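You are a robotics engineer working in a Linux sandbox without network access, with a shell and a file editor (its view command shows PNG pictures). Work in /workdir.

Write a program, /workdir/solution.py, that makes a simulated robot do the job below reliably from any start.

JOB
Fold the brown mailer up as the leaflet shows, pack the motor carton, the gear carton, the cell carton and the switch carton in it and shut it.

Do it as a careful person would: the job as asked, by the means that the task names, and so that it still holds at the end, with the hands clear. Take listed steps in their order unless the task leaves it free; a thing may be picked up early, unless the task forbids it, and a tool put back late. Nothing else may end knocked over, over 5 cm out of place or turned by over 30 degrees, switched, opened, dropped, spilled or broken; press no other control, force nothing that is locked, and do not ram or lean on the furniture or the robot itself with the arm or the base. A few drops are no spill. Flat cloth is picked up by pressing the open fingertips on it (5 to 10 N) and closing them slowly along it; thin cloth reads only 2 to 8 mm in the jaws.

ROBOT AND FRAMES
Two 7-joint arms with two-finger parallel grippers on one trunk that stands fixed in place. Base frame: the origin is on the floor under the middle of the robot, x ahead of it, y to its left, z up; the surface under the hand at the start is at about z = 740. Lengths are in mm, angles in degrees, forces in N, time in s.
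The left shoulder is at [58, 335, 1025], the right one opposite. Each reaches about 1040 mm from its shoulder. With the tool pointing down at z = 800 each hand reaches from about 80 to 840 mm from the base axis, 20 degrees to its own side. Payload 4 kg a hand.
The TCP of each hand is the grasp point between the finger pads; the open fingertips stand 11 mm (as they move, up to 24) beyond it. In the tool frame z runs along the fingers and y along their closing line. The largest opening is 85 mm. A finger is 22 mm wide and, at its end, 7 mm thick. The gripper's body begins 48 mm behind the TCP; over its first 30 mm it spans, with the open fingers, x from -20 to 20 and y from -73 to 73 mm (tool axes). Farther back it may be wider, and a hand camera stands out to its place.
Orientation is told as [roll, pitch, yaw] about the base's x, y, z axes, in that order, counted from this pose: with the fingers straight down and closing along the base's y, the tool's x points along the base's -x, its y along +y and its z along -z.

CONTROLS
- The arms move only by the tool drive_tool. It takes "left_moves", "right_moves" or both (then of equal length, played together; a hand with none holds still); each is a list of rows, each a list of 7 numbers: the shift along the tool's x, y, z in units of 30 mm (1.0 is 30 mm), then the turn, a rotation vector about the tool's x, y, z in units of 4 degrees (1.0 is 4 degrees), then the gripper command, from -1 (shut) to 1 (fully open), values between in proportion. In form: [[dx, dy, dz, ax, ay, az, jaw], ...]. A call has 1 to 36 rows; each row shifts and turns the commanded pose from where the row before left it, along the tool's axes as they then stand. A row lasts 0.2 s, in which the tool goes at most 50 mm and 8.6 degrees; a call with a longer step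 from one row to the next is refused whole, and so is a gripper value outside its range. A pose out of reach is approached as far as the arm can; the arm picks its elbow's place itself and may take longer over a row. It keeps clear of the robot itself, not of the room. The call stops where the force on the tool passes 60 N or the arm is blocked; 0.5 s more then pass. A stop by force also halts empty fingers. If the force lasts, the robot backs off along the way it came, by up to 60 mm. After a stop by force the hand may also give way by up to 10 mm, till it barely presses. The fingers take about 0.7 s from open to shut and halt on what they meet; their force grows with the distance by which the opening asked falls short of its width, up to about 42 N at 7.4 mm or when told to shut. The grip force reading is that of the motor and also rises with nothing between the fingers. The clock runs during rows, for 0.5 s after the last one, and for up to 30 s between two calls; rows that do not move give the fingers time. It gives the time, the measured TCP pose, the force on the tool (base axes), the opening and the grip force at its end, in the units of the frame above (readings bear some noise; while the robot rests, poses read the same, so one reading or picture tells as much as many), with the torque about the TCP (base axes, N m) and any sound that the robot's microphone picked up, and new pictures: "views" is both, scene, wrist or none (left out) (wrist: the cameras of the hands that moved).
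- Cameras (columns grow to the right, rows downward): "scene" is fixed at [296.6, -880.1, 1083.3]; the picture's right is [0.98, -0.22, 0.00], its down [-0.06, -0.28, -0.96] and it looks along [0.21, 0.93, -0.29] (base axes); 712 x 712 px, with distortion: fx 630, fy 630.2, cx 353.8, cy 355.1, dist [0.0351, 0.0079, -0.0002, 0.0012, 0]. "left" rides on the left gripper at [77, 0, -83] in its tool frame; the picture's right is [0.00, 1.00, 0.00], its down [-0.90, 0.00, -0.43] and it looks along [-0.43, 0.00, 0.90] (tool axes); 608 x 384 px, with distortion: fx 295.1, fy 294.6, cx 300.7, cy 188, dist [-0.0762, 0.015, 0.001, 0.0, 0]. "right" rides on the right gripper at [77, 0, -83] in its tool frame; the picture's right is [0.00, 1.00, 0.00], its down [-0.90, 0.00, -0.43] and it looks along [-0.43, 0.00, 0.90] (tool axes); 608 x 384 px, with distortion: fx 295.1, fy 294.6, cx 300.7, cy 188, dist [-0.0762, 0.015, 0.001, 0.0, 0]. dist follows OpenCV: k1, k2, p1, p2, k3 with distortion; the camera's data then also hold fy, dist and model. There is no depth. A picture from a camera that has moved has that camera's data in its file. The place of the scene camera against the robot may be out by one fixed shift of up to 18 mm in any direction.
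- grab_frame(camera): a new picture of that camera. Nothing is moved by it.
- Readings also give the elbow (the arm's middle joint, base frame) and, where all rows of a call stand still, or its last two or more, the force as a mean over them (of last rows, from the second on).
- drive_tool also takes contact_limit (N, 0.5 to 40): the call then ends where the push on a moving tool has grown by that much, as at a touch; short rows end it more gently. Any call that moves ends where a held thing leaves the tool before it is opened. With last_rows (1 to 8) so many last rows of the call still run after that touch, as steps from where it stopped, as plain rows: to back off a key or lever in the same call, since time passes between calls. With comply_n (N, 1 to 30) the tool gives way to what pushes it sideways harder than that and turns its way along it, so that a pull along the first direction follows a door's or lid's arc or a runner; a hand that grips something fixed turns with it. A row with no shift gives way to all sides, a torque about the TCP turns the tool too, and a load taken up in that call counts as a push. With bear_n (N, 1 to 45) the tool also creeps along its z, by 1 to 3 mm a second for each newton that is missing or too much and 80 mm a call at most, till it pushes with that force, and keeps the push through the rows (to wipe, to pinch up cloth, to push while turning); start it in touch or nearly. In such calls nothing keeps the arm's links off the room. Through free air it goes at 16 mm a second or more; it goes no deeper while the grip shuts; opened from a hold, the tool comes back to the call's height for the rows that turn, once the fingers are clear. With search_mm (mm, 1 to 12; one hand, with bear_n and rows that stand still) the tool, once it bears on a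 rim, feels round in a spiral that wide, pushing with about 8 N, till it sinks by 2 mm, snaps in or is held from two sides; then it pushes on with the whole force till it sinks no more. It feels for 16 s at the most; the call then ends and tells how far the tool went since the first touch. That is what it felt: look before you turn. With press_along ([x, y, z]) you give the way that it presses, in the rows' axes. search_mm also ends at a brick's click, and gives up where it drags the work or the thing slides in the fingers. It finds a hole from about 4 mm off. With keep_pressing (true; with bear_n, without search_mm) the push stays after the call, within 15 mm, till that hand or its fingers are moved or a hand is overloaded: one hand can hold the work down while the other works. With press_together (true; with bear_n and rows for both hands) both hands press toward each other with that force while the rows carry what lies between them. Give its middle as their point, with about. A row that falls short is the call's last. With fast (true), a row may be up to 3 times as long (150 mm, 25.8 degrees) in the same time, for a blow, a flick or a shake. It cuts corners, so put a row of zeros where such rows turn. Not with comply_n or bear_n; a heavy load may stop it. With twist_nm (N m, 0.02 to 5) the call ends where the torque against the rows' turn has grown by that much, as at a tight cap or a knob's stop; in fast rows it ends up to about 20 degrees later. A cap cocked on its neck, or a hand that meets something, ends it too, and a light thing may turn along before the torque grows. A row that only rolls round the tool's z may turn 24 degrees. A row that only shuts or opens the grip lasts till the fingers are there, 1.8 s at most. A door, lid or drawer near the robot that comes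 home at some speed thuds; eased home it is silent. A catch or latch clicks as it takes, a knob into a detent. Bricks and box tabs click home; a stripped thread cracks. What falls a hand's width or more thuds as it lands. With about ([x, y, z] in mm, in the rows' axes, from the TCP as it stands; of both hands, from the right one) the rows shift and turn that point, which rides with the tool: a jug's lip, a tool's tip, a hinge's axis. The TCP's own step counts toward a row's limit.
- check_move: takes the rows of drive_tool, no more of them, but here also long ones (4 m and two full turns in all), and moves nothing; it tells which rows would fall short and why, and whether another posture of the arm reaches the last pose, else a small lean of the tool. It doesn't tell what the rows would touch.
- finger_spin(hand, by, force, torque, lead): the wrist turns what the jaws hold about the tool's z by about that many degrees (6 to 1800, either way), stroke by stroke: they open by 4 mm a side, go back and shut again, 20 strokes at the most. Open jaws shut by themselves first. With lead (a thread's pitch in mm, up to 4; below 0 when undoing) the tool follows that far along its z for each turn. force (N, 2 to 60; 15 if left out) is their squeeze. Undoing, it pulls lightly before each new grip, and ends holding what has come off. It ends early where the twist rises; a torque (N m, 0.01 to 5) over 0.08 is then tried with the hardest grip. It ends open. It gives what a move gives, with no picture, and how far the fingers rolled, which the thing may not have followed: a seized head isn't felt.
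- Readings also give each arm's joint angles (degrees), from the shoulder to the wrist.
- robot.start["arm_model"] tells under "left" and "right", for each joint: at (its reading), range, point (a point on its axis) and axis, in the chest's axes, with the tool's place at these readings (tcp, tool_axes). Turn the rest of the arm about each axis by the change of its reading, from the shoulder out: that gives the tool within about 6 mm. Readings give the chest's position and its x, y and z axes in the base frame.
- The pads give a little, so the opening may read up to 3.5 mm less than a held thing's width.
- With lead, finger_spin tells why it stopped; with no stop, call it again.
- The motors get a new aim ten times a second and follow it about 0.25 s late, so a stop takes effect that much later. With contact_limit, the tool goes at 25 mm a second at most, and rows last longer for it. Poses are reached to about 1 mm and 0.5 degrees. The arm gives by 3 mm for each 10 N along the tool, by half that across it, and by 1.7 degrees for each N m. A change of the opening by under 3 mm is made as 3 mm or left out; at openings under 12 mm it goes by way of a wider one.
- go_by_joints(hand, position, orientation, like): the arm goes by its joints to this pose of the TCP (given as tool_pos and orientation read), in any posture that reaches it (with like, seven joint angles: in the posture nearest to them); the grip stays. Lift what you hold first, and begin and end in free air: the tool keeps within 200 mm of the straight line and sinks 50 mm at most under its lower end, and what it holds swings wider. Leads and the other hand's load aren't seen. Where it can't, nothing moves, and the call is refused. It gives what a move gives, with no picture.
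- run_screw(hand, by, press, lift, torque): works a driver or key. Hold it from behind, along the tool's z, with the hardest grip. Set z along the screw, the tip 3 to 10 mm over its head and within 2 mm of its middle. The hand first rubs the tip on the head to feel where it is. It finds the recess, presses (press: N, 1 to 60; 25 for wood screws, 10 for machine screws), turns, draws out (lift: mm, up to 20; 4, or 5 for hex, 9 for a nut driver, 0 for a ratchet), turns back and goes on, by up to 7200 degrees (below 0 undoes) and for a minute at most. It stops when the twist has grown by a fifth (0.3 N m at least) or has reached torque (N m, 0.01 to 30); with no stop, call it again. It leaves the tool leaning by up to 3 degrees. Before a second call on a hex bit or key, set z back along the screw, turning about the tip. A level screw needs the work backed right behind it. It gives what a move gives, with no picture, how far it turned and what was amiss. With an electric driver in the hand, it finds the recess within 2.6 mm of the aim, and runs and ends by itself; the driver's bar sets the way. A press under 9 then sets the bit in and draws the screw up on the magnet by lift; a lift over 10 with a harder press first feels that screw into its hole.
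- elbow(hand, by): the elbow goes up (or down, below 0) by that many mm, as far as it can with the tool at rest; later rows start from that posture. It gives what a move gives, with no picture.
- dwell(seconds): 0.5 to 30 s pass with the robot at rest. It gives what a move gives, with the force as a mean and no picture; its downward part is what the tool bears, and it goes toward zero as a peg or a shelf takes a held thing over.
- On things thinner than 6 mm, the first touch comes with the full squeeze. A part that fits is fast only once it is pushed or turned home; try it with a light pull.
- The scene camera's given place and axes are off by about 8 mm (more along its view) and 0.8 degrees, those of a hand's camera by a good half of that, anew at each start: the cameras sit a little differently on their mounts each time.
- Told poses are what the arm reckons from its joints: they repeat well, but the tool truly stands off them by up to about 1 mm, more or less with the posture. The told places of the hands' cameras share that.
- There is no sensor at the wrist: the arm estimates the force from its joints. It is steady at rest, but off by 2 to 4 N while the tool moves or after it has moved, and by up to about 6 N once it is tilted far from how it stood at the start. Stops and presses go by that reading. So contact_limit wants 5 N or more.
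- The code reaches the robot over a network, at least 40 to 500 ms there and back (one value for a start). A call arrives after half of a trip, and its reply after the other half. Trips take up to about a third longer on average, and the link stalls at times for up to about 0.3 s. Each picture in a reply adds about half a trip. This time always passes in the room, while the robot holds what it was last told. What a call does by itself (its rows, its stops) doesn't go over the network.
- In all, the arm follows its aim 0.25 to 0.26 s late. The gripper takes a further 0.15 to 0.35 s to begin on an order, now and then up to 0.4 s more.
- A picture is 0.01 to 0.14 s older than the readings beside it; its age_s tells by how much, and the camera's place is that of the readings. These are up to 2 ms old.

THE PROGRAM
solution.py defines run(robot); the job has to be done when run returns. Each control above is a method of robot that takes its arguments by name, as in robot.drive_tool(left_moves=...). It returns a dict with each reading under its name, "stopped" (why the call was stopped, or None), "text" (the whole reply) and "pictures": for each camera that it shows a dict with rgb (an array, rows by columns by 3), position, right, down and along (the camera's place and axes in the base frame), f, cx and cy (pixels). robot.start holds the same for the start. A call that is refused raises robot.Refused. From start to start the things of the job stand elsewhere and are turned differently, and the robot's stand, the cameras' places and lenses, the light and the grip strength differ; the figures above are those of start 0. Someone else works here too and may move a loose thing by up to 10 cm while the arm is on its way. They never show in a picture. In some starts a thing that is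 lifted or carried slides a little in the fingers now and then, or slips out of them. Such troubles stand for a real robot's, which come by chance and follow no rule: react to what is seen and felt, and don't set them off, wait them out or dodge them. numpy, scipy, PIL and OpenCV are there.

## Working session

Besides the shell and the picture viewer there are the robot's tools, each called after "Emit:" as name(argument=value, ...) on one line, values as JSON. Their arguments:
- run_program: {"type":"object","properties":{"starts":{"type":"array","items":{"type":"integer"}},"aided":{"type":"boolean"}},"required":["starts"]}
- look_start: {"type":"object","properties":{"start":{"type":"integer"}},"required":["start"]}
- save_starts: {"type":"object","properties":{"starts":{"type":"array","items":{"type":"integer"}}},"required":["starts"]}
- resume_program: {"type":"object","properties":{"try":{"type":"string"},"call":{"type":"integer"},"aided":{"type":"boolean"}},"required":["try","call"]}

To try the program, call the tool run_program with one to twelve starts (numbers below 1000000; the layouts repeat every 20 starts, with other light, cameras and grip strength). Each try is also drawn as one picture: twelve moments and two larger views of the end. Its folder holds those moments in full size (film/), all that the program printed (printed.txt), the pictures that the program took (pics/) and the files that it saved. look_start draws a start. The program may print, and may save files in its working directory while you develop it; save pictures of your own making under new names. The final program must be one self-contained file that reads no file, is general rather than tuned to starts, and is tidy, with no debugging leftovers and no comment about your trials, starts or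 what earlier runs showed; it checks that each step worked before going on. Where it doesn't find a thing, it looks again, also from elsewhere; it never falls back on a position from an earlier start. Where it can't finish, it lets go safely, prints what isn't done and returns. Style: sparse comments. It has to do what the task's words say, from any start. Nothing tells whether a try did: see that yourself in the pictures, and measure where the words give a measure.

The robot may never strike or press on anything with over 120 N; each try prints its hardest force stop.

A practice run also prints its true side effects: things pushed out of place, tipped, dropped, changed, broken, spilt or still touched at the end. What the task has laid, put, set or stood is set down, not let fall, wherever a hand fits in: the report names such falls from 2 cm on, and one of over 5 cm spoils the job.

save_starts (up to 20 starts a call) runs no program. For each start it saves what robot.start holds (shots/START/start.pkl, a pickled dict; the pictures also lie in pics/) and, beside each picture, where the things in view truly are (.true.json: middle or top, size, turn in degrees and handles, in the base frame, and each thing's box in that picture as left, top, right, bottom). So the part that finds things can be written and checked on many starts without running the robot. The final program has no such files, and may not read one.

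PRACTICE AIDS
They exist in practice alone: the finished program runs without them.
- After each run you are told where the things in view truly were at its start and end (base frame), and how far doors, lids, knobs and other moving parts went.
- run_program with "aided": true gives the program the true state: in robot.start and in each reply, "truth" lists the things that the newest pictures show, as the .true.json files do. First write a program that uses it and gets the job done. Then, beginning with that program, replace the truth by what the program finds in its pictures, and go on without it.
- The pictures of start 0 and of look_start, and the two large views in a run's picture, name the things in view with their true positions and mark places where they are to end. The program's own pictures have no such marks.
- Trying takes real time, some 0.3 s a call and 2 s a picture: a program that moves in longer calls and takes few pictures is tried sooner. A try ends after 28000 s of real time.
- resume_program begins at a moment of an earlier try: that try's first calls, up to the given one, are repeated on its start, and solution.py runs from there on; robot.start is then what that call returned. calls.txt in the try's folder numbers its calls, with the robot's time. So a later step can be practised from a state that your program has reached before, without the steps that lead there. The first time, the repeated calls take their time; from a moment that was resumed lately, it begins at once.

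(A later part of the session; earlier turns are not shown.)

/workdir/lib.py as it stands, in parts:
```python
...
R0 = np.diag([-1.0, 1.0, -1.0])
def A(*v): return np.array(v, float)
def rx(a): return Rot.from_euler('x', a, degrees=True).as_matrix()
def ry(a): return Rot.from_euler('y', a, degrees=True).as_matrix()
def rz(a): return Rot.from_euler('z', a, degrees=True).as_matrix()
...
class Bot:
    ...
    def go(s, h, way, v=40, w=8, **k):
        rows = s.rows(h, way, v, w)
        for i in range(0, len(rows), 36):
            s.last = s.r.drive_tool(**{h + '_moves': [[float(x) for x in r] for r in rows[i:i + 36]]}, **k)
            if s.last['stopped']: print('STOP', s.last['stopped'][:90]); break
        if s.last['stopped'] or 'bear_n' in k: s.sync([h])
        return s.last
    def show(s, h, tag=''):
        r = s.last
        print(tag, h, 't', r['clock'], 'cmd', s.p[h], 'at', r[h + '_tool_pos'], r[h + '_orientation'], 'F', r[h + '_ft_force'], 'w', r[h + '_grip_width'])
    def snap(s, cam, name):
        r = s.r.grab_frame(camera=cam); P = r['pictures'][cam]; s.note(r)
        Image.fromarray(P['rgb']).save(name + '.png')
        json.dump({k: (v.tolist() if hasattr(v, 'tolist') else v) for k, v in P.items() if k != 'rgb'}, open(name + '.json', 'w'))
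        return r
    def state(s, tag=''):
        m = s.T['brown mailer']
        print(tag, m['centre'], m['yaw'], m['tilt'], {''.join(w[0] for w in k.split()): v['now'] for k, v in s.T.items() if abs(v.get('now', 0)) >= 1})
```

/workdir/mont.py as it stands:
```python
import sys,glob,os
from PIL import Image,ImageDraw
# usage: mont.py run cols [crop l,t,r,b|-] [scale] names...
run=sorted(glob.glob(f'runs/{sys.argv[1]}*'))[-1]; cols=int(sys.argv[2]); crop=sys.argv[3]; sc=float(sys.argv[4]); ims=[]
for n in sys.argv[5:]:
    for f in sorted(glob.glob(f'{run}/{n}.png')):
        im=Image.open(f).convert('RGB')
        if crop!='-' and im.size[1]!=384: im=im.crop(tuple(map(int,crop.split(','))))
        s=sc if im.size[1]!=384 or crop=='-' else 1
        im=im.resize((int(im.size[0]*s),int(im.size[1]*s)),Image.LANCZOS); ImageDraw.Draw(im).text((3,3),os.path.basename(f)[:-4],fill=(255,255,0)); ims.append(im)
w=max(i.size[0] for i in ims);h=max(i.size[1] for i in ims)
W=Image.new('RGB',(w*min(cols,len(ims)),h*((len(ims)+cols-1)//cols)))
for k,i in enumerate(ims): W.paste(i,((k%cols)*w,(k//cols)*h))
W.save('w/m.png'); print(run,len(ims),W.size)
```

View /workdir/w/m.png

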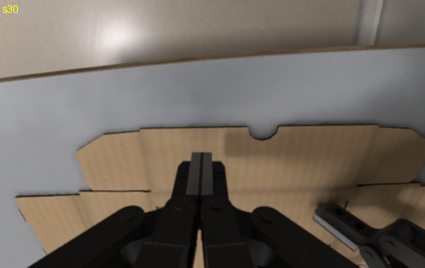

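```bash
cd /workdir; cat lib.py > solution.py; cat >> solution.py <<'EOF'
import time
def run(robot):
    t0 = time.time()
    b = Bot(robot)
    m = dict(centre=[560, -33], yaw=-94.5); C = A(*m['centre'][:2], 740); M = rz(m['yaw']); Y = rz(m['yaw'] + 90)
    W = lambda u, v, z: C + M @ A(u, v, z)
    b.g['right'] = -1
    def trial(name, R, g, off):
        # off: contact point in tool frame
        b.go('right', [(b.p['right'] + A(-5, 0, 25), None, None), (W(45, -119, 25) - R @ off, R, g), (W(45, -119, 5) - R @ off, R, g)])
        b.go('right', [(W(45, -119, -6) - R @ off, R, g)], v=2, contact_limit=5); b.show('right', name + ' touch'); print('   tip', M.T @ (b.p['right'] + R @ off - C))
        b.go('right', [(b.p['right'] + M @ A(0, 3, 0), R, g)])
        b.go('right', [(None, None, None)] * 3, bear_n=9, keep_pressing=True, press_along=list(R.T @ M @ A(0, 1, 0))); b.show('right', 'push'); print('   tip', M.T @ (b.p['right'] + R @ off - C))
        for dz in [1.2, 1.2, 1.5, 2, 3, 4]:
            b.go('right', [(b.p['right'] + A(0, 0, dz), None, None)] + [(None, None, None)] * 1, bear_n=9, keep_pressing=True, press_along=list(R.T @ M @ A(0, 1, 0)))
            b.snap('right', name); print('   tip', M.T @ (b.p['right'] + R @ off - C), b.last['right_ft_force'], b.last['right_grip_width'], b.T['front wall']['now'])
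            if (M.T @ (b.p['right'] + R @ off - C))[1] > -104: break
        return b.T['front wall']['now'] > 8
    trial('xface', Y @ R0, 0, A(-11, 0, 24))
    trial('xtilt', Y @ ry(-4) @ R0, 0, A(-11, 0, 24))
    trial('inner', Y @ ry(-8) @ rz(-90) @ R0, 60, A(0, -30, 19))
    trial('inner15', Y @ ry(-14) @ rz(-90) @ R0, 60, A(0, -30, 19))
    print(time.time() - t0)
EOF
cat runs/005*/calls.txt
```

```text
1 3.5 s drive_tool
2 6.2 s drive_tool
3 8.1 s drive_tool
4 9.6 s drive_tool
5 11.1 s drive_tool
6 12.4 s drive_tool
7 15.3 s drive_tool
8 15.5 s grab_frame
```

Emit:
resume_program(try="005_start14", call=4, aided=true)

```text
start 14: the program ran to its end; ended at 57 s after 44 calls; force stops 0; side effects: kit mailer is still touched; kit mailer front is still touched; picture: runs/006_start14/film.png
truly, at the start (base frame, mm): brown mailer middle [558.0, -33.0, 741.0], turned -95.0 degrees; motor carton middle [634.0, 253.0, 755.0], turned -105.0 degrees; brown mailer inside top [562.0, -33.0, 743.0], turned -95.0 degrees; gear carton middle [632.0, -413.0, 754.0], turned -84.0 degrees; cell carton middle [544.0, -423.0, 753.0], turned -88.0 degrees; switch carton middle [720.0, 237.0, 753.0], turned -101.0 degrees; brown mailer left inner wall middle [573.0, 148.0, 741.0], turned to 0.0 degrees (shut 90.0, open 0.0); brown mailer left wall top middle [571.0, 116.0, 741.0], turned to 0.0 degrees (shut 90.0, open 0.0); brown mailer left front ear middle [483.0, 84.0, 741.0], turned to -0.0 degrees (shut 90.0, open 0.0); brown mailer left outer wall middle [568.0, 84.0, 741.0], turned to -0.0 degrees (shut 90.0, open 0.0); brown mailer right inner wall middle [543.0, -214.0, 741.0], turned to 0.0 degrees (shut 90.0, open 0.0); brown mailer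 right wall top middle [545.0, -182.0, 741.0], turned to 0.0 degrees (shut 90.0, open 0.0); brown mailer left back ear middle [651.0, 70.0, 741.0], turned to 0.0 degrees (shut 90.0, open 0.0); brown mailer right front ear middle [465.0, -135.0, 741.0], turned to -0.0 degrees (shut 90.0, open 0.0); brown mailer right outer wall middle [548.0, -150.0, 741.0], turned to -0.0 degrees (shut 90.0, open 0.0); white kit tray middle [677.0, 245.0, 745.0], turned -101.0 degrees
truly, at the end (base frame, mm): brown mailer middle [565.0, -33.0, 741.0], turned -92.0 degrees; motor carton middle [634.0, 253.0, 755.0], turned -105.0 degrees; brown mailer inside top [569.0, -33.0, 743.0], turned -92.0 degrees; gear carton middle [632.0, -413.0, 754.0], turned -84.0 degrees; cell carton middle [544.0, -423.0, 753.0], turned -88.0 degrees; switch carton middle [720.0, 237.0, 753.0], turned -101.0 degrees; brown mailer front wall middle [480.0, -29.0, 741.0], turned to 0.0 degrees (shut 90.0, open 0.0); brown mailer left outer wall middle [570.0, 84.0, 742.0], turned to 0.1 degrees (shut 90.0, open 0.0); brown mailer right front ear middle [476.0, -139.0, 742.0], turned to 0.0 degrees (shut 90.0, open 0.0); brown mailer left wall top middle [572.0, 117.0, 742.0], turned to -0.0 degrees (shut 90.0, open 0.0); brown mailer left front ear middle [486.0, 80.0, 742.0], turned to 0.0 degrees (shut 90.0, open 0.0); brown mailer left back ear middle [654.0, 73.0, 742.0], turned to 0.0 degrees (shut 90.0, open 0.0); brown mailer back wall middle [651.0, -37.0, 741.0], turned to 0.0 degrees (shut 90.0, open 0.0); brown mailer right outer wall middle [560.0, -151.0, 742.0], turned to 0.0 degrees (shut 90.0, open 0.0); brown mailer left inner wall middle [573.0, 148.0, 742.0], turned to -0.0 degrees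 (shut 90.0, open 0.0); brown mailer right wall top middle [559.0, -183.0, 742.0], turned to -0.0 degrees (shut 90.0, open 0.0)
truly, parts that move: brown mailer left inner wall turns from 90 (shut) to 0 (open) degrees: 0 at the start, 0 to 0 on the way, -0 at the end; brown mailer left wall top turns from 90 (shut) to 0 (open) degrees: 0 at the start, 0 to 0 on the way, -0 at the end; brown mailer left front ear turns from 90 (shut) to 0 (open) degrees: -0 at the start, -0 to -0 on the way, 0 at the end; brown mailer left outer wall turns from 90 (shut) to 0 (open) degrees: -0 at the start, -0 to 0.1 on the way, 0.1 at the end; brown mailer right inner wall turns from 90 (shut) to 0 (open) degrees: 0 at the start, 0 to 0 on the way, 0 at the end; brown mailer right wall top turns from 90 (shut) to 0 (open) degrees: 0 at the start, 0 to 0 on the way, -0 at the end; brown mailer left back ear turns from 90 (shut) to 0 (open) degrees: 0 at the start, 0 to 0 on the way, 0 at the end; brown mailer right front ear turns from 90 (shut) to 0 (open) degrees: -0 at the start, -0 to -0 on the way, 0 at the end
STOP stopped in row 6 (right hand): the force on the tool changed by as much as was asked; the 
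xface touch right t 12.8 cmd [426.2 -67.2 763.9] at [426.2, -67.2, 763.9] [0.2, -0.2, -4.4] F [-0.7, -1.0, -0.5] w 0.0
   tip [  44.6 -119.7   -0.1]
push right t 15.2 cmd [430.7 -68.7 763.9] at [430.7, -68.7, 763.9] [-0.1, 0.3, -4.4] F [-7.7, 0.3, 0.5] w 0.0
   tip [  45.7 -115.1   -0.1]
   tip [  46.2 -113.8    0.5] [-7.7, -0.1, -0.7] 0.0 0.4
   tip [  46.7 -112.9    1.1] [-8.8, -1.4, -0.7] 0.0 1.1
   tip [  46.7 -112.5    2.3] [-7.5, -2.0, -0.1] 0.0 2.3
   tip [  47.1 -111.     3.9] [-7.4, -2.1, -2.5] 0.0 3.5
   tip [  46.6 -108.5    7.5] [-8.8, -0.3, -3.0] 0.0 5.4
   tip [  45.5 -104.1   12.6] [-0.8, 1.6, -0.3] 0.0 0.3
STOP stopped in row 5 (right hand): the force on the tool changed by as much as was asked; the 
xtilt touch right t 28.1 cmd [431.6 -67.6 764.5] at [431.6, -67.6, 764.5] [-0.2, -4.1, -4.5] F [0.1, 0.5, -1.4] w 0.0
   tip [  44.6 -112.6    1.3]
push right t 30.6 cmd [435.4 -68.4 764.4] at [435.4, -68.4, 764.4] [0.0, -3.4, -4.3] F [-8.9, -3.0, 1.6] w 0.0
   tip [  45.1 -108.8    1.2]
   tip [  45.1 -108.6    1.3] [-8.7, -2.7, -0.3] 0.0 0.0
   tip [  45.1 -108.4    1.6] [-8.7, -2.3, -1.6] 0.0 0.4
   tip [  45.2 -108.     3. ] [-8.8, -1.1, -2.4] 0.0 1.9
   tip [  45.3 -107.8    5.3] [-9.3, -0.8, -2.0] 0.0 4.0
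   tip [  45.2 -107.1    7.8] [-9.0, 0.3, -3.7] 0.0 6.5
   tip [  44.8 -101.8   14.2] [0.0, 0.5, -3.9] 0.0 0.0
STOP stopped in row 6 (right hand): the force on the tool changed by as much as was asked; the 
inner touch right t 45.8 cmd [471.  -70.5 763.1] at [471.0, -70.5, 763.1] [7.9, -0.2, -94.6] F [0.6, -2.8, -1.1] w 60.9
   tip [  44.4 -112.8    0.1]
push right t 48.2 cmd [481.8 -70.9 765.4] at [481.8, -70.9, 765.4] [7.5, 0.3, -94.5] F [-2.0, 0.3, 3.1] w 61.2
   tip [  43.9 -102.     2.4]
   tip [ 44.6 -95.5   2.8] [-2.0, 1.7, 2.6] 60.9 0.0
STOP stopped in row 5 (right hand): the force on the tool changed by as much as was asked; the 
inner15 touch right t 52.8 cmd [467.7 -71.  766.7] at [467.7, -71.0, 766.7] [14.4, -0.1, -94.6] F [1.7, 0.4, -1.0] w 60.9
   tip [  45.1 -113.5    1. ]
push right t 55.1 cmd [478.3 -71.7 768.8] at [478.3, -71.7, 768.8] [13.8, 0.0, -94.3] F [-3.4, -0.1, 3.0] w 61.2
   tip [  45.  -102.9    3.1]
   tip [ 44.8 -98.3   3.4] [-1.8, 0.9, 1.6] 60.9 0.0
100.28969097137451
```

```bash
cd /workdir; head -c 1500 runs/006*/printed.txt; python3 mont.py 006 4 - 0.7 'x*' 'inn*'
```

```text
STOP stopped in row 6 (right hand): the force on the tool changed by as much as was asked; the 
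xface touch right t 12.8 cmd [426.2 -67.2 763.9] at [426.2, -67.2, 763.9] [0.2, -0.2, -4.4] F [-0.7, -1.0, -0.5] w 0.0
   tip [  44.6 -119.7   -0.1]
push right t 15.2 cmd [430.7 -68.7 763.9] at [430.7, -68.7, 763.9] [-0.1, 0.3, -4.4] F [-7.7, 0.3, 0.5] w 0.0
   tip [  45.7 -115.1   -0.1]
   tip [  46.2 -113.8    0.5] [-7.7, -0.1, -0.7] 0.0 0.4
   tip [  46.7 -112.9    1.1] [-8.8, -1.4, -0.7] 0.0 1.1
   tip [  46.7 -112.5    2.3] [-7.5, -2.0, -0.1] 0.0 2.3
   tip [  47.1 -111.     3.9] [-7.4, -2.1, -2.5] 0.0 3.5
   tip [  46.6 -108.5    7.5] [-8.8, -0.3, -3.0] 0.0 5.4
   tip [  45.5 -104.1   12.6] [-0.8, 1.6, -0.3] 0.0 0.3
STOP stopped in row 5 (right hand): the force on the tool changed by as much as was asked; the 
xtilt touch right t 28.1 cmd [431.6 -67.6 764.5] at [431.6, -67.6, 764.5] [-0.2, -4.1, -4.5] F [0.1, 0.5, -1.4] w 0.0
   tip [  44.6 -112.6    1.3]
push right t 30.6 cmd [435.4 -68.4 764.4] at [435.4, -68.4, 764.4] [0.0, -3.4, -4.3] F [-8.9, -3.0, 1.6] w 0.0
   tip [  45.1 -108.8    1.2]
   tip [  45.1 -108.6    1.3] [-8.7, -2.7, -0.3] 0.0 0.0
   tip [  45.1 -108.4    1.6] [-8.7, -2.3, -1.6] 0.0 0.4
   tip [  45.2 -108.     3. ] [-8.8, -1.1, -2.4] 0.0 1.9
   tip [  45.3 -107.8    5.3] [-9.3, -0.8, -2.0] 0.0 4.0
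   tip [  45.2 -107.1    7.8] [-9.0, 0.3, -3.7] 0.0 6.5
   tip [  44.8 -101.8   14.2] [0.0, 0.5, -3.9] 0.0 0.0
STOP stopped in row 6 (right hand): the force on truns/006_start14 4 (1700, 268)
```

View /workdir/w/m.png

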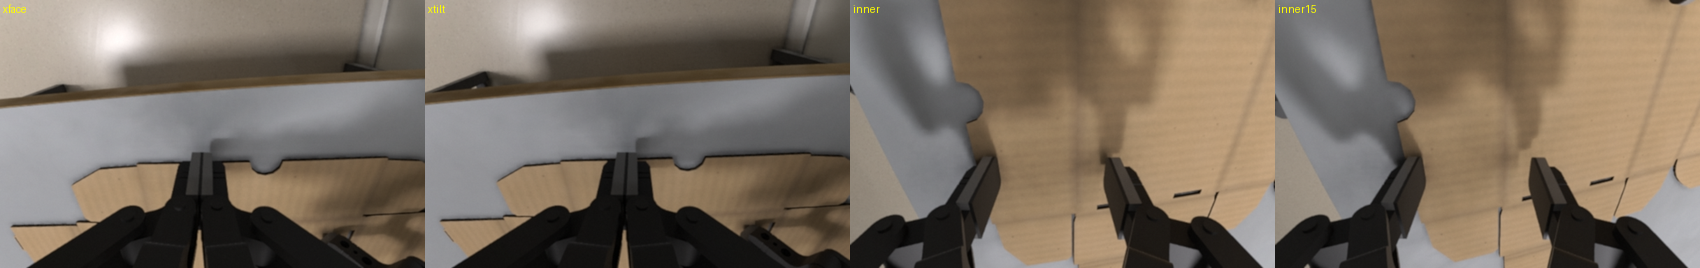

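```bash
cd /workdir; cat lib.py > solution.py; cat >> solution.py <<'EOF'
import time
def run(robot):
    t0 = time.time()
    b = Bot(robot)
    m = dict(centre=[558, -33], yaw=-95); C = A(*m['centre'][:2], 740); M = rz(m['yaw']); Y = rz(m['yaw'] + 90)
    W = lambda u, v, z: C + M @ A(u, v, z)
    b.g['right'] = -1
    off = A(-11, 0, 24); U = -22
    Rt = lambda a: Y @ ry(-a) @ R0
    tip = lambda: M.T @ (b.p['right'] + b.R['right'] @ off - C)
    R = Rt(3)
    b.go('right', [(b.p['right'] + A(-5, 0, 10), None, None), (W(U, -119, 5) - R @ off, R, 0)])
    b.go('right', [(W(U, -119, -6) - R @ off, R, 0)], v=2, contact_limit=5); print('touch', tip())
    b.go('right', [(b.p['right'] + M @ A(0, 4, 0), R, 0)])
    b.go('right', [(None, None, None)] * 3, bear_n=9, keep_pressing=True, press_along=list(R.T @ M @ A(0, 1, 0))); print('push', tip(), b.last['right_ft_force'])
    t = tip()
    for a, n in [(8, 3), (13, 3), (19, 3), (26, 3), (33, 3)]:
        R = Rt(a); t = tip(); t[2] = 22 * np.sin(np.radians(a)) + 0.5
        b.go('right', [(W(*t) - R @ off, R, 0)], w=2, bear_n=9, keep_pressing=True, press_along=list(b.R['right'].T @ M @ A(0, 1, 0)))
        b.snap('right', 'a%02d' % a); print(a, tip(), b.last['right_ft_force'], b.T['front wall']['now'])
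    if b.T['front wall']['now'] < 6: return
    for a in [20, 35, 50, 70, 90]:
        r = 55.5 - (a - 10) * 0.2; t = np.radians(a)
        b.go('right', [(W(U, -56.5 - r * np.cos(t) - 1.5 * np.sin(t), r * np.sin(t)) - R @ off, R, 0)] + [(None, None, None)] * 2, v=4)
        b.snap('right', 's%02d' % a); print(a, tip(), b.last['right_ft_force'], b.T['front wall']['now'])
    U = 30
    b.go('right', [(W(U, -110, 40) - R @ off, R, 0)] + [(None, None, None)] * 2, v=20)
    b.snap('right', 'u90'); b.state('   released')
    for v in [-45, -32]:
        b.go('right', [(W(U, v, 40) - R @ off, R, 0)] + [(None, None, None)] * 2, v=12); b.show('right', v)
        b.snap('right', 't%d' % -v); b.state()
        b.go('right', [(W(U, -110, 40) - R @ off, R, 0)], v=25)
        b.snap('right', 'u%d' % -v); b.state('   released')
    robot.dwell(seconds=10); b.snap('right', 'v'); b.state('   10 s')
    print(time.time() - t0)
EOF
```

```text
(no output)
```

Emit:
resume_program(try="005_start14", call=4, aided=true)

```text
start 14: the program ran to its end; ended at 60 s after 36 calls; force stops 0; side effects: kit mailer is still touched; picture: runs/007_start14/film.png
truly, at the start (base frame, mm): brown mailer middle [558.0, -33.0, 741.0], turned -95.0 degrees; motor carton middle [634.0, 253.0, 755.0], turned -105.0 degrees; brown mailer inside top [562.0, -33.0, 743.0], turned -95.0 degrees; gear carton middle [632.0, -413.0, 754.0], turned -84.0 degrees; cell carton middle [544.0, -423.0, 753.0], turned -88.0 degrees; switch carton middle [720.0, 237.0, 753.0], turned -101.0 degrees; brown mailer left inner wall middle [573.0, 148.0, 741.0], turned to 0.0 degrees (shut 90.0, open 0.0); brown mailer left wall top middle [571.0, 116.0, 741.0], turned to 0.0 degrees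 (shut 90.0, open 0.0); brown mailer left front ear middle [483.0, 84.0, 741.0], turned to -0.0 degrees (shut 90.0, open 0.0); brown mailer left outer wall middle [568.0, 84.0, 741.0], turned to -0.0 degrees (shut 90.0, open 0.0); brown mailer right inner wall middle [543.0, -214.0, 741.0], turned to 0.0 degrees (shut 90.0, open 0.0); brown mailer right wall top middle [545.0, -182.0, 741.0], turned to 0.0 degrees (shut 90.0, open 0.0); brown mailer left back ear middle [651.0, 70.0, 741.0], turned to 0.0 degrees (shut 90.0, open 0.0); brown mailer right front ear middle [465.0, -135.0, 741.0], turned to -0.0 degrees (shut 90.0, open 0.0); brown mailer right outer wall middle [548.0, -150.0, 741.0], turned to -0.0 degrees (shut 90.0, open 0.0); white kit tray middle [677.0, 245.0, 745.0], turned -101.0 degrees
truly, at the end (base frame, mm): brown mailer middle [566.0, -34.0, 741.0], turned -94.0 degrees; motor carton middle [634.0, 253.0, 755.0], turned -105.0 degrees; brown mailer inside top [570.0, -34.0, 743.0], turned -94.0 degrees; gear carton middle [632.0, -413.0, 754.0], turned -84.0 degrees; cell carton middle [544.0, -423.0, 753.0], turned -88.0 degrees; switch carton middle [720.0, 237.0, 753.0], turned -101.0 degrees; brown mailer left outer wall middle [575.0, 84.0, 742.0], turned to 0.1 degrees (shut 90.0, open 0.0); brown mailer front wall middle [481.0, -27.0, 742.0], turned to 0.1 degrees (shut 90.0, open 0.0); brown mailer left wall top middle [577.0, 116.0, 742.0], turned to -0.0 degrees (shut 90.0, open 0.0); brown mailer left front ear middle [490.0, 82.0, 742.0], turned to 0.0 degrees (shut 90.0, open 0.0); brown mailer left back ear middle [658.0, 69.0, 742.0], turned to 0.2 degrees (shut 90.0, open 0.0); brown mailer back wall middle [651.0,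 -40.0, 741.0], turned to 0.0 degrees (shut 90.0, open 0.0); brown mailer right front ear middle [474.0, -137.0, 742.0], turned to -0.0 degrees (shut 90.0, open 0.0); brown mailer left inner wall middle [580.0, 148.0, 742.0], turned to -0.0 degrees (shut 90.0, open 0.0); brown mailer right outer wall middle [557.0, -151.0, 742.0], turned to 0.3 degrees (shut 90.0, open 0.0); brown mailer left lid wing middle [743.0, 51.0, 742.0], turned to 0.1 degrees (shut 90.0, open 0.0)
truly, parts that move: brown mailer left inner wall turns from 90 (shut) to 0 (open) degrees: 0 at the start, 0 to 0 on the way, -0 at the end; brown mailer left wall top turns from 90 (shut) to 0 (open) degrees: 0 at the start, 0 to 0 on the way, -0 at the end; brown mailer left front ear turns from 90 (shut) to 0 (open) degrees: -0 at the start, -0 to -0 on the way, 0 at the end; brown mailer left outer wall turns from 90 (shut) to 0 (open) degrees: -0 at the start, -0 to 0.2 on the way, 0.1 at the end; brown mailer right inner wall turns from 90 (shut) to 0 (open) degrees: 0 at the start, 0 to 0 on the way, 0 at the end; brown mailer right wall top turns from 90 (shut) to 0 (open) degrees: 0 at the start, 0 to 0 on the way, -0 at the end; brown mailer left back ear turns from 90 (shut) to 0 (open) degrees: 0 at the start, 0 to 0.2 on the way, 0.2 at the end; brown mailer right front ear turns from 90 (shut) to 0 (open) degrees: -0 at the start, -0 to -0 on the way, -0 at the end
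STOP stopped in row 4 (right hand): the force on the tool changed by as much as was asked; the 
touch [ -22.3 -119.6    1.1]
push [ -22.  -114.     0.9] [-9.1, -2.0, 0.6]
8 [ -21.5 -112.5    2.8] [-7.7, -1.3, -1.4] 1.8
13 [ -21.4 -110.3    5.2] [-8.1, 1.5, -1.2] 3.8
19 [ -21.6 -108.3    7.3] [-8.8, -1.0, 1.0] 5.5
26 [ -22.3 -106.2   10.1] [-8.9, -1.8, -1.2] 8.0
33 [ -22.4 -105.3   12.5] [-8.6, -0.7, -3.6] 10.3
20 [ -22.  -107.3   18.3] [2.0, 1.4, 0.3] 0.1
35 [-22.  -98.7  29. ] [0.7, 0.2, -1.7] 0.1
50 [-22.  -88.2  36.4] [0.5, 1.3, -1.4] 0.1
70 [-22.  -72.8  40.9] [0.7, 0.1, -1.0] 0.1
90 [-22.  -58.   39.5] [0.1, 0.7, 0.6] 0.1
   released [566.0, -34.0, 741.0] -94.0 0 {}
-45 right t 41.2 cmd [488.3 -57.  794.1] at [494.8, -59.1, 797.8] [-0.2, -33.6, -5.5] F [1.9, 1.0, -0.7] w 0.0
 [566.0, -34.0, 741.0] -94.0 0 {}
   released [566.0, -34.0, 741.0] -94.0 0 {}
-32 right t 46.0 cmd [501.3 -58.2 794.1] at [507.2, -59.7, 797.0] [-0.2, -33.6, -5.5] F [0.5, -1.4, -0.9] w 0.0
 [566.0, -34.0, 741.0] -94.0 0 {}
   released [566.0, -34.0, 741.0] -94.0 0 {}
   10 s [566.0, -34.0, 741.0] -94.0 0 {}
121.02196192741394
```

```bash
cd /workdir; python3 mont.py 007 4 - 0.6 'a??' 's??' 't*' 'u*'
```

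```text
runs/007_start14 15 (1456, 920)
```

View /workdir/w/m.png

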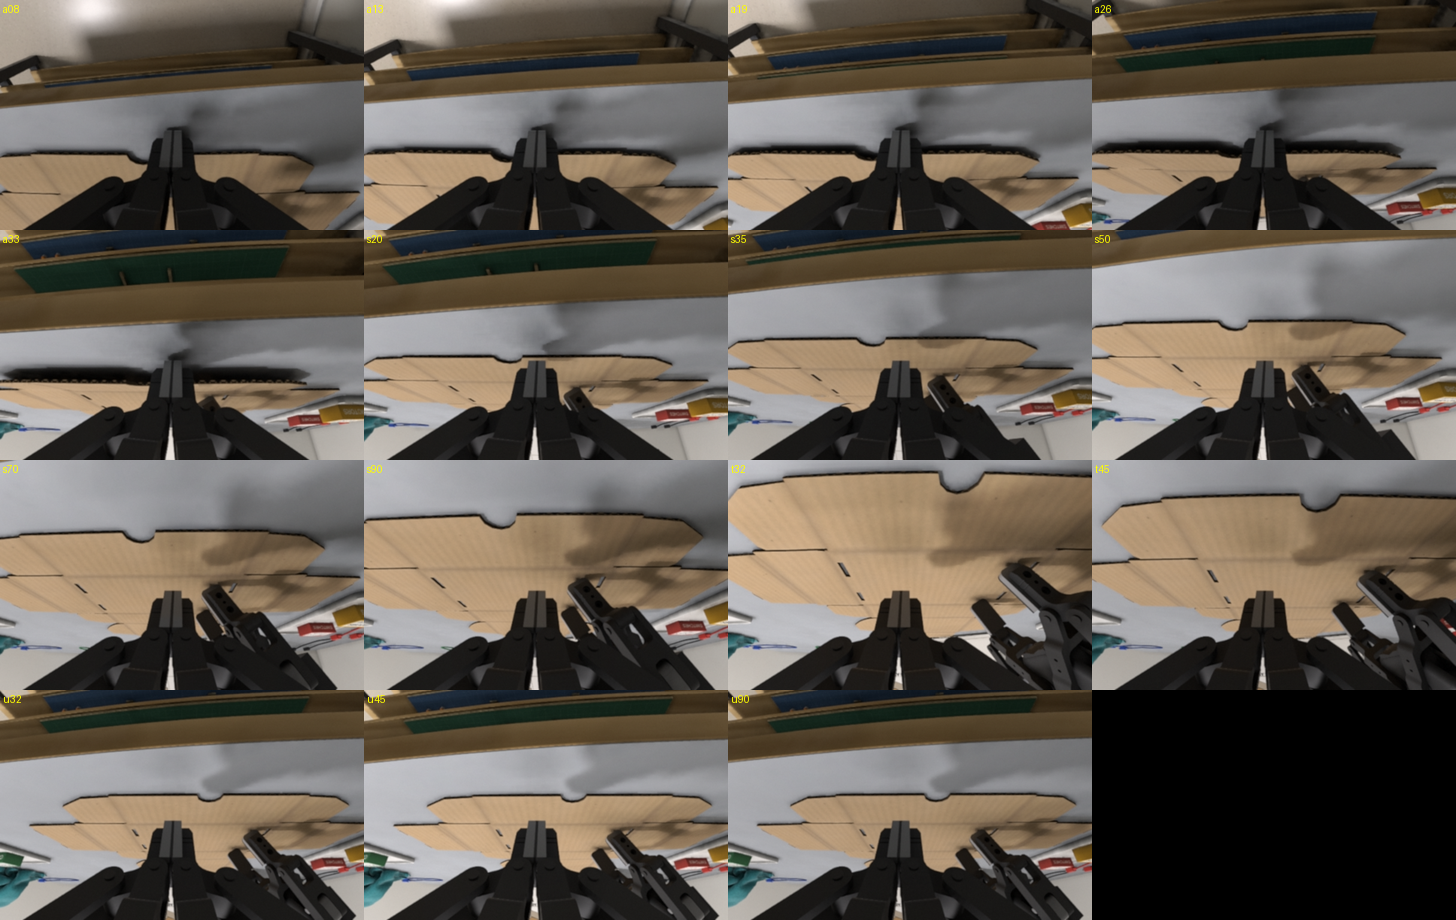

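```bash
cd /workdir; python3 - <<'EOF'
import json,numpy as np,cv2
P=json.load(open('runs/005_start14/s30.json'))
def back(P,px,z):
    K=np.array([[P['f'],0,P['cx']],[0,P['fy'],P['cy']],[0,0,1]]);n=cv2.undistortPoints(np.array([[px]],float),K,np.array(P['dist']))[0,0]
    d=n[0]*np.array(P['right'])+n[1]*np.array(P['down'])+np.array(P['along']);o=np.array(P['position']);return o+d*(z-o[2])/d[2]
for px in [(10,80),(212,60),(415,46)]: print(back(P,np.array(px)/0.7,740))
EOF
cat lib.py > solution.py; cat >> solution.py <<'EOF'
import time
def run(robot):
    t0 = time.time()
    b = Bot(robot)
    m = b.T['brown mailer']; C = A(*m['centre'][:2], 740); M = rz(m['yaw']); Y = rz(m['yaw'] + 90)
    W = lambda u, v, z: C + M @ A(u, v, z)
    for a, c in [(0, 0), (-20, 0), (-40, 0), (0, 20), (0, 35)]:
        R = rz(-90) @ ry(-a) @ rx(c) @ R0 if False else rx(c) @ ry(a) @ R0
        if a: R = rx(-a) @ rz(-90) @ R0
        o = A(470, -290, 740); sh = 24 * abs(R[2, 2]) + 11 * abs(R[2, 0]) + 7 * abs(R[2, 1])
        b.go('right', [(o + A(0, 0, sh + 25), R, 0), (o + A(0, 0, sh + 4), R, 0)] + [(None, None, None)] * 2)
        b.go('right', [(o + A(0, 0, sh - 8), R, 0)], v=2, contact_limit=5); print(a, c, 'sharp-corner height at touch', b.p['right'][2] - 740 - sh, b.last['right_ft_force'])
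    b.go('right', [(A(450, -290, 850), R0, 0)])
    RL = Y @ rx(-30) @ rz(90) @ R0
    b.go('left', [(W(-30, 0, 80) - 16 * RL[:, 2], RL, 70), (W(-30, 0, 12) - 16 * RL[:, 2], RL, 70)]); b.show('left')
    dn = list(RL.T @ A(0, 0, -1))
    b.go('left', [(None, None, None)] * 2, bear_n=8, press_along=dn); b.show('left', 'press')
    b.go('left', [(b.p['left'] + M @ A(0, -75, 0), None, None)], v=8, bear_n=8, press_along=dn); b.show('left', 'drag')
    b.go('left', [(None, None, None)] * 2, bear_n=15, press_along=dn, keep_pressing=True); b.show('left', 'hold')
    b.snap('left', 'd'); b.state()
    m = b.T['brown mailer']; C = A(*m['centre'][:2], 740); M = rz(m['yaw']); Y = rz(m['yaw'] + 90)
    off = A(-11, 0, 24); U = 45
    R = Y @ ry(-30) @ R0
    tip = lambda: M.T @ (b.p['right'] + b.R['right'] @ off - C)
    b.go('right', [(W(U, -130, 60) - R @ off, R, 0), (W(U, -130, -14) - R @ off, R, 0), (W(U, -107, -14) - R @ off, R, 0)] + [(None, None, None)] * 2, v=25); b.show('right')
    b.snap('right', 'e')
    for v, z in [(-105, -5), (-103, 3), (-98, 12), (-88, 25), (-72, 35), (-58, 40)]:
        b.go('right', [(W(U, v, z) - R @ off, R, 0)] + [(None, None, None)] * 2, v=5)
        b.snap('right', 's%03d' % -v); print(tip(), b.last['right_ft_force'], b.last['right_torque'], b.T['front wall']['now'])
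    b.go('right', [(W(U, -110, 30) - R @ off, R, 0)] + [(None, None, None)] * 2, v=20)
    b.snap('right', 'u90'); b.state('   released')
    for v in [-45, -32]:
        b.go('right', [(W(U, v, 38) - R @ off, R, 0)] + [(None, None, None)] * 2, v=12); b.show('right', v)
        b.snap('right', 't%d' % -v); b.state()
        b.go('right', [(W(U, -110, 30) - R @ off, R, 0)], v=25)
        b.snap('right', 'u%d' % -v); b.state('   released')
    robot.dwell(seconds=10); b.snap('right', 'v'); b.state('   10 s')
    print(time.time() - t0)
EOF
```

```text
[ 392.24274247 -200.8818984   740.        ]
[394.09904672 -61.13314556 740.        ]
[393.72462602  72.64973385 740.        ]
```

Emit:
run_program(starts=[14], aided=true)

```text
start 14: the program ran to its end; ended at 73 s after 42 calls; force stops 0; side effects: kit mailer is still touched; kit mailer front is still touched; picture: runs/008_start14/film.png
truly, at the start (base frame, mm): brown mailer middle [558.0, -33.0, 741.0], turned -95.0 degrees; motor carton middle [634.0, 253.0, 755.0], turned -105.0 degrees; brown mailer inside top [562.0, -33.0, 743.0], turned -95.0 degrees; gear carton middle [632.0, -413.0, 754.0], turned -84.0 degrees; cell carton middle [544.0, -423.0, 753.0], turned -88.0 degrees; switch carton middle [720.0, 237.0, 753.0], turned -101.0 degrees; brown mailer left inner wall middle [573.0, 148.0, 741.0], turned to 0.0 degrees (shut 90.0, open 0.0); brown mailer left wall top middle [571.0, 116.0, 741.0], turned to 0.0 degrees (shut 90.0, open 0.0); brown mailer left front ear middle [483.0, 84.0, 741.0], turned to -0.0 degrees (shut 90.0, open 0.0); brown mailer left outer wall middle [568.0, 84.0, 741.0], turned to -0.0 degrees (shut 90.0, open 0.0); brown mailer right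 inner wall middle [543.0, -214.0, 741.0], turned to 0.0 degrees (shut 90.0, open 0.0); brown mailer right wall top middle [545.0, -182.0, 741.0], turned to 0.0 degrees (shut 90.0, open 0.0); brown mailer left back ear middle [651.0, 70.0, 741.0], turned to 0.0 degrees (shut 90.0, open 0.0); brown mailer right front ear middle [465.0, -135.0, 741.0], turned to -0.0 degrees (shut 90.0, open 0.0); brown mailer right outer wall middle [548.0, -150.0, 741.0], turned to -0.0 degrees (shut 90.0, open 0.0); white kit tray middle [677.0, 245.0, 745.0], turned -101.0 degrees
truly, at the end (base frame, mm): brown mailer middle [520.0, -30.0, 741.0], turned -92.0 degrees; motor carton middle [634.0, 253.0, 755.0], turned -105.0 degrees; brown mailer inside top [524.0, -30.0, 743.0], turned -92.0 degrees; gear carton middle [632.0, -413.0, 754.0], turned -84.0 degrees; cell carton middle [544.0, -423.0, 753.0], turned -88.0 degrees; switch carton middle [720.0, 237.0, 753.0], turned -101.0 degrees; brown mailer front wall middle [435.0, -28.0, 741.0], turned to 0.0 degrees (shut 90.0, open 0.0); brown mailer left outer wall middle [524.0, 87.0, 741.0], turned to 0.0 degrees (shut 90.0, open 0.0); brown mailer left front ear middle [439.0, 82.0, 742.0], turned to 0.0 degrees (shut 90.0, open 0.0); brown mailer right front ear middle [432.0, -137.0, 742.0], turned to 0.0 degrees (shut 90.0, open 0.0); brown mailer left wall top middle [525.0, 120.0, 742.0], turned to -0.0 degrees (shut 90.0, open 0.0); brown mailer back wall middle [606.0, -33.0, 741.0], turned to 0.0 degrees (shut 90.0, open 0.0); brown mailer left back ear middle [608.0, 77.0, 742.0], turned to 0.0 degrees (shut 90.0, open 0.0); brown mailer left inner wall middle [526.0, 151.0, 742.0], turned to -0.0 degrees (shut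 90.0, open 0.0); brown mailer right outer wall middle [516.0, -148.0, 742.0], turned to 0.0 degrees (shut 90.0, open 0.0); brown mailer right wall top middle [515.0, -180.0, 742.0], turned to -0.0 degrees (shut 90.0, open 0.0)
truly, parts that move: brown mailer left inner wall turns from 90 (shut) to 0 (open) degrees: 0 at the start, 0 to 0 on the way, -0 at the end; brown mailer left wall top turns from 90 (shut) to 0 (open) degrees: 0 at the start, 0 to 0 on the way, -0 at the end; brown mailer left front ear turns from 90 (shut) to 0 (open) degrees: -0 at the start, -0 to -0 on the way, 0 at the end; brown mailer left outer wall turns from 90 (shut) to 0 (open) degrees: -0 at the start, -0 to -0 on the way, 0 at the end; brown mailer right inner wall turns from 90 (shut) to 0 (open) degrees: 0 at the start, 0 to 0 on the way, -0 at the end; brown mailer right wall top turns from 90 (shut) to 0 (open) degrees: 0 at the start, 0 to 0 on the way, -0 at the end; brown mailer left back ear turns from 90 (shut) to 0 (open) degrees: 0 at the start, 0 to 0 on the way, 0 at the end; brown mailer right front ear turns from 90 (shut) to 0 (open) degrees: -0 at the start, -0 to -0 on the way, 0 at the end
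STOP stopped in row 4 (right hand): the force on the tool changed by as much as was asked; the 
0 0 sharp-corner height at touch -0.10000000000002274 [0.6, 0.5, 1.6]
STOP stopped in row 4 (right hand): the force on the tool changed by as much as was asked; the 
-20 0 sharp-corner height at touch -0.21484447544413143 [0.4, 0.3, -0.5]
STOP stopped in row 5 (right hand): the force on the tool changed by as much as was asked; the 
-40 0 sharp-corner height at touch -0.055730341407432604 [0.5, -1.0, -0.7]
STOP stopped in row 5 (right hand): the force on the tool changed by as much as was asked; the 
0 20 sharp-corner height at touch -1.246763902141435 [-1.0, 1.3, 1.1]
STOP stopped in row 6 (right hand): the force on the tool changed by as much as was asked; the 
0 35 sharp-corner height at touch -1.8746841173931728 [-1.1, 0.6, 1.1]
 left t 27.6 cmd [561.3   4.9 765.9] at [562.1, 4.7, 765.8] [0.2, 30.3, 85.2] F [0.5, -0.7, 1.1] w 70.3
press left t 28.7 cmd [561.3   4.6 762.3] at [561.3, 4.6, 762.3] [0.0, 30.2, 85.1] F [0.4, 1.0, 4.3] w 70.3
drag left t 31.4 cmd [490.9  11.1 761.5] at [490.9, 11.1, 761.5] [-1.1, 30.3, 84.6] F [4.7, -1.4, 7.8] w 71.0
hold left t 32.6 cmd [490.9  11.  761. ] at [490.9, 11.0, 761.0] [-1.1, 30.3, 84.6] F [2.5, 0.1, 15.1] w 72.1
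 [520.0, -30.0, 741.0] -92.0 0 {}
 right t 37.0 cmd [390.  -70.5 741.3] at [378.7, -69.3, 741.0] [-0.1, -29.0, -1.5] F [-20.0, -0.8, 6.1] w 0.0
[  45. -105.   -5.] [-17.6, 1.0, -5.9] [-0.1, 0.23, 0.15] 0.0
[  45. -103.    3.] [-21.7, -0.3, -7.8] [-0.18, 0.21, 0.12] 0.0
[ 45. -98.  12.] [-22.5, -1.6, -9.0] [-0.22, 0.51, 0.05] 0.0
[ 45. -88.  25.] [0.6, -0.5, -2.5] [-0.08, -0.14, 0.14] 0.0
[ 45. -72.  35.] [2.6, -0.2, -1.3] [-0.07, 0.07, 0.2] 0.0
[ 45. -58.  40.] [0.4, 0.1, -1.8] [-0.08, -0.19, 0.08] 0.0
   released [520.0, -30.0, 741.0] -92.0 0 {}
-45 right t 55.0 cmd [451.9 -72.7 793.3] at [452.0, -71.9, 793.2] [0.1, -29.9, -2.3] F [0.0, -0.7, -1.6] w 0.0
 [520.0, -30.0, 741.0] -92.0 0 {}
   released [520.0, -30.0, 741.0] -92.0 0 {}
-32 right t 59.8 cmd [464.9 -73.1 793.3] at [464.7, -72.4, 793.3] [0.1, -29.9, -2.3] F [-0.7, -0.5, -0.1] w 0.0
 [520.0, -30.0, 741.0] -92.0 0 {}
   released [520.0, -30.0, 741.0] -92.0 0 {}
   10 s [520.0, -30.0, 741.0] -92.0 0 {}
107.19111490249634
```

```bash
cd /workdir; grep -v STOP runs/008*/printed.txt | head -12;  python3 mont.py 008 4 - 0.6 d e 's???' 't*' 'u*'
```

```text
0 0 sharp-corner height at touch -0.10000000000002274 [0.6, 0.5, 1.6]
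-20 0 sharp-corner height at touch -0.21484447544413143 [0.4, 0.3, -0.5]
-40 0 sharp-corner height at touch -0.055730341407432604 [0.5, -1.0, -0.7]
0 20 sharp-corner height at touch -1.246763902141435 [-1.0, 1.3, 1.1]
0 35 sharp-corner height at touch -1.8746841173931728 [-1.1, 0.6, 1.1]
 left t 27.6 cmd [561.3   4.9 765.9] at [562.1, 4.7, 765.8] [0.2, 30.3, 85.2] F [0.5, -0.7, 1.1] w 70.3
press left t 28.7 cmd [561.3   4.6 762.3] at [561.3, 4.6, 762.3] [0.0, 30.2, 85.1] F [0.4, 1.0, 4.3] w 70.3
drag left t 31.4 cmd [490.9  11.1 761.5] at [490.9, 11.1, 761.5] [-1.1, 30.3, 84.6] F [4.7, -1.4, 7.8] w 71.0
hold left t 32.6 cmd [490.9  11.  761. ] at [490.9, 11.0, 761.0] [-1.1, 30.3, 84.6] F [2.5, 0.1, 15.1] w 72.1
 [520.0, -30.0, 741.0] -92.0 0 {}
 right t 37.0 cmd [390.  -70.5 741.3] at [378.7, -69.3, 741.0] [-0.1, -29.0, -1.5] F [-20.0, -0.8, 6.1] w 0.0
[  45. -105.   -5.] [-17.6, 1.0, -5.9] [-0.1, 0.23, 0.15] 0.0
runs/008_start14 13 (1456, 920)
```

View /workdir/w/m.png

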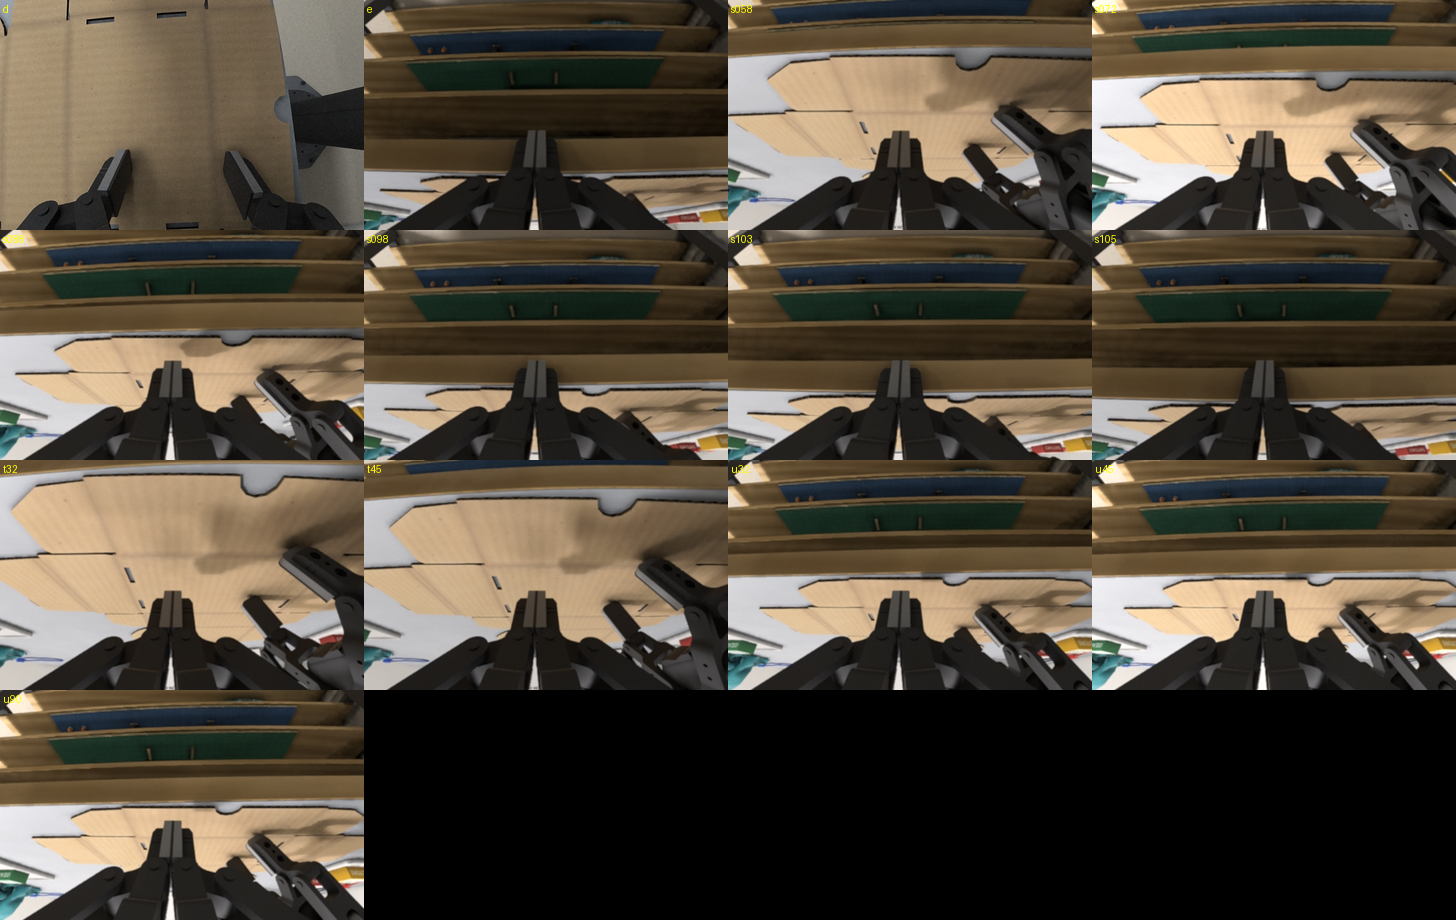

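```bash
cd /workdir
cat lib.py > solution.py; cat >> solution.py <<'EOF'
import time
def run(robot):
    t0 = time.time()
    b = Bot(robot)
    m = dict(centre=[558, -33], yaw=-95); C = A(*m['centre'][:2], 740); M = rz(m['yaw']); Y = rz(m['yaw'] + 90)
    W = lambda u, v, z: C + M @ A(u, v, z)
    b.g['right'] = -1
    off = A(-11, 0, 24); U = -22
    Rt = lambda a: Y @ ry(-a) @ R0
    tip = lambda: M.T @ (A(*b.last['right_tool_pos']) + b.R['right'] @ off - C)
    R = Rt(1)
    b.go('right', [(b.p['right'] + A(-5, 0, 10), None, None), (W(U, -119, 5) - R @ off, R, 0)])
    b.go('right', [(W(U, -119, -6) - R @ off, R, 0)], v=2, contact_limit=5); print('touch', tip())
    z0 = tip()[2] - 0.5
    r = 57 - 9
    b.go('right', [(W(U, -56.5 - r, z0) - R @ off, R, 0)], v=5); print('push', tip(), b.last['right_ft_force'])
    b.go('right', [(W(U, -56.5 - r * np.cos(t) + 0 * t, z0 + r * np.sin(t)) - R @ off, R, 0) for t in np.radians([2, 5, 9, 14, 20, 26, 32, 38, 44, 50])], v=8); print('up', tip(), b.last['right_ft_force'])
    b.snap('right', 'a'); b.state()
    if b.T['front wall']['now'] < 6: return
    b.go('right', [(W(U, -125, 35) - R @ off, R, 0)], v=10); b.snap('right', 'b'); b.state('released')
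    R = Rt(30); U = 30
    b.go('right', [(W(U, -125, 13) - R @ off, R, 0)])
    for v, z in [(-100, 13), (-88, 22), (-72, 35), (-58, 40)]:
        b.go('right', [(W(U, v, z) - R @ off, R, 0)] + [(None, None, None)] * 2, v=5)
        b.snap('right', 's%03d' % -v); print(tip(), b.last['right_ft_force'], b.T['front wall']['now'])
    b.go('right', [(W(U, -110, 30) - R @ off, R, 0)] + [(None, None, None)] * 2, v=20)
    b.snap('right', 'u90'); b.state('   released'); print(b.last['right_ft_force'])
    for v in [-42, -28]:
        b.go('right', [(W(U, v, 38) - R @ off, R, 0)] + [(None, None, None)] * 2, v=12); b.show('right', v)
        b.snap('right', 't%d' % -v); b.state()
        b.go('right', [(W(U, -110, 30) - R @ off, R, 0)], v=25)
        b.snap('right', 'u%d' % -v); b.state('   released')
    robot.dwell(seconds=10); b.snap('right', 'v'); b.state('   10 s')
    print(time.time() - t0)
EOF
```

```text
(no output)
```

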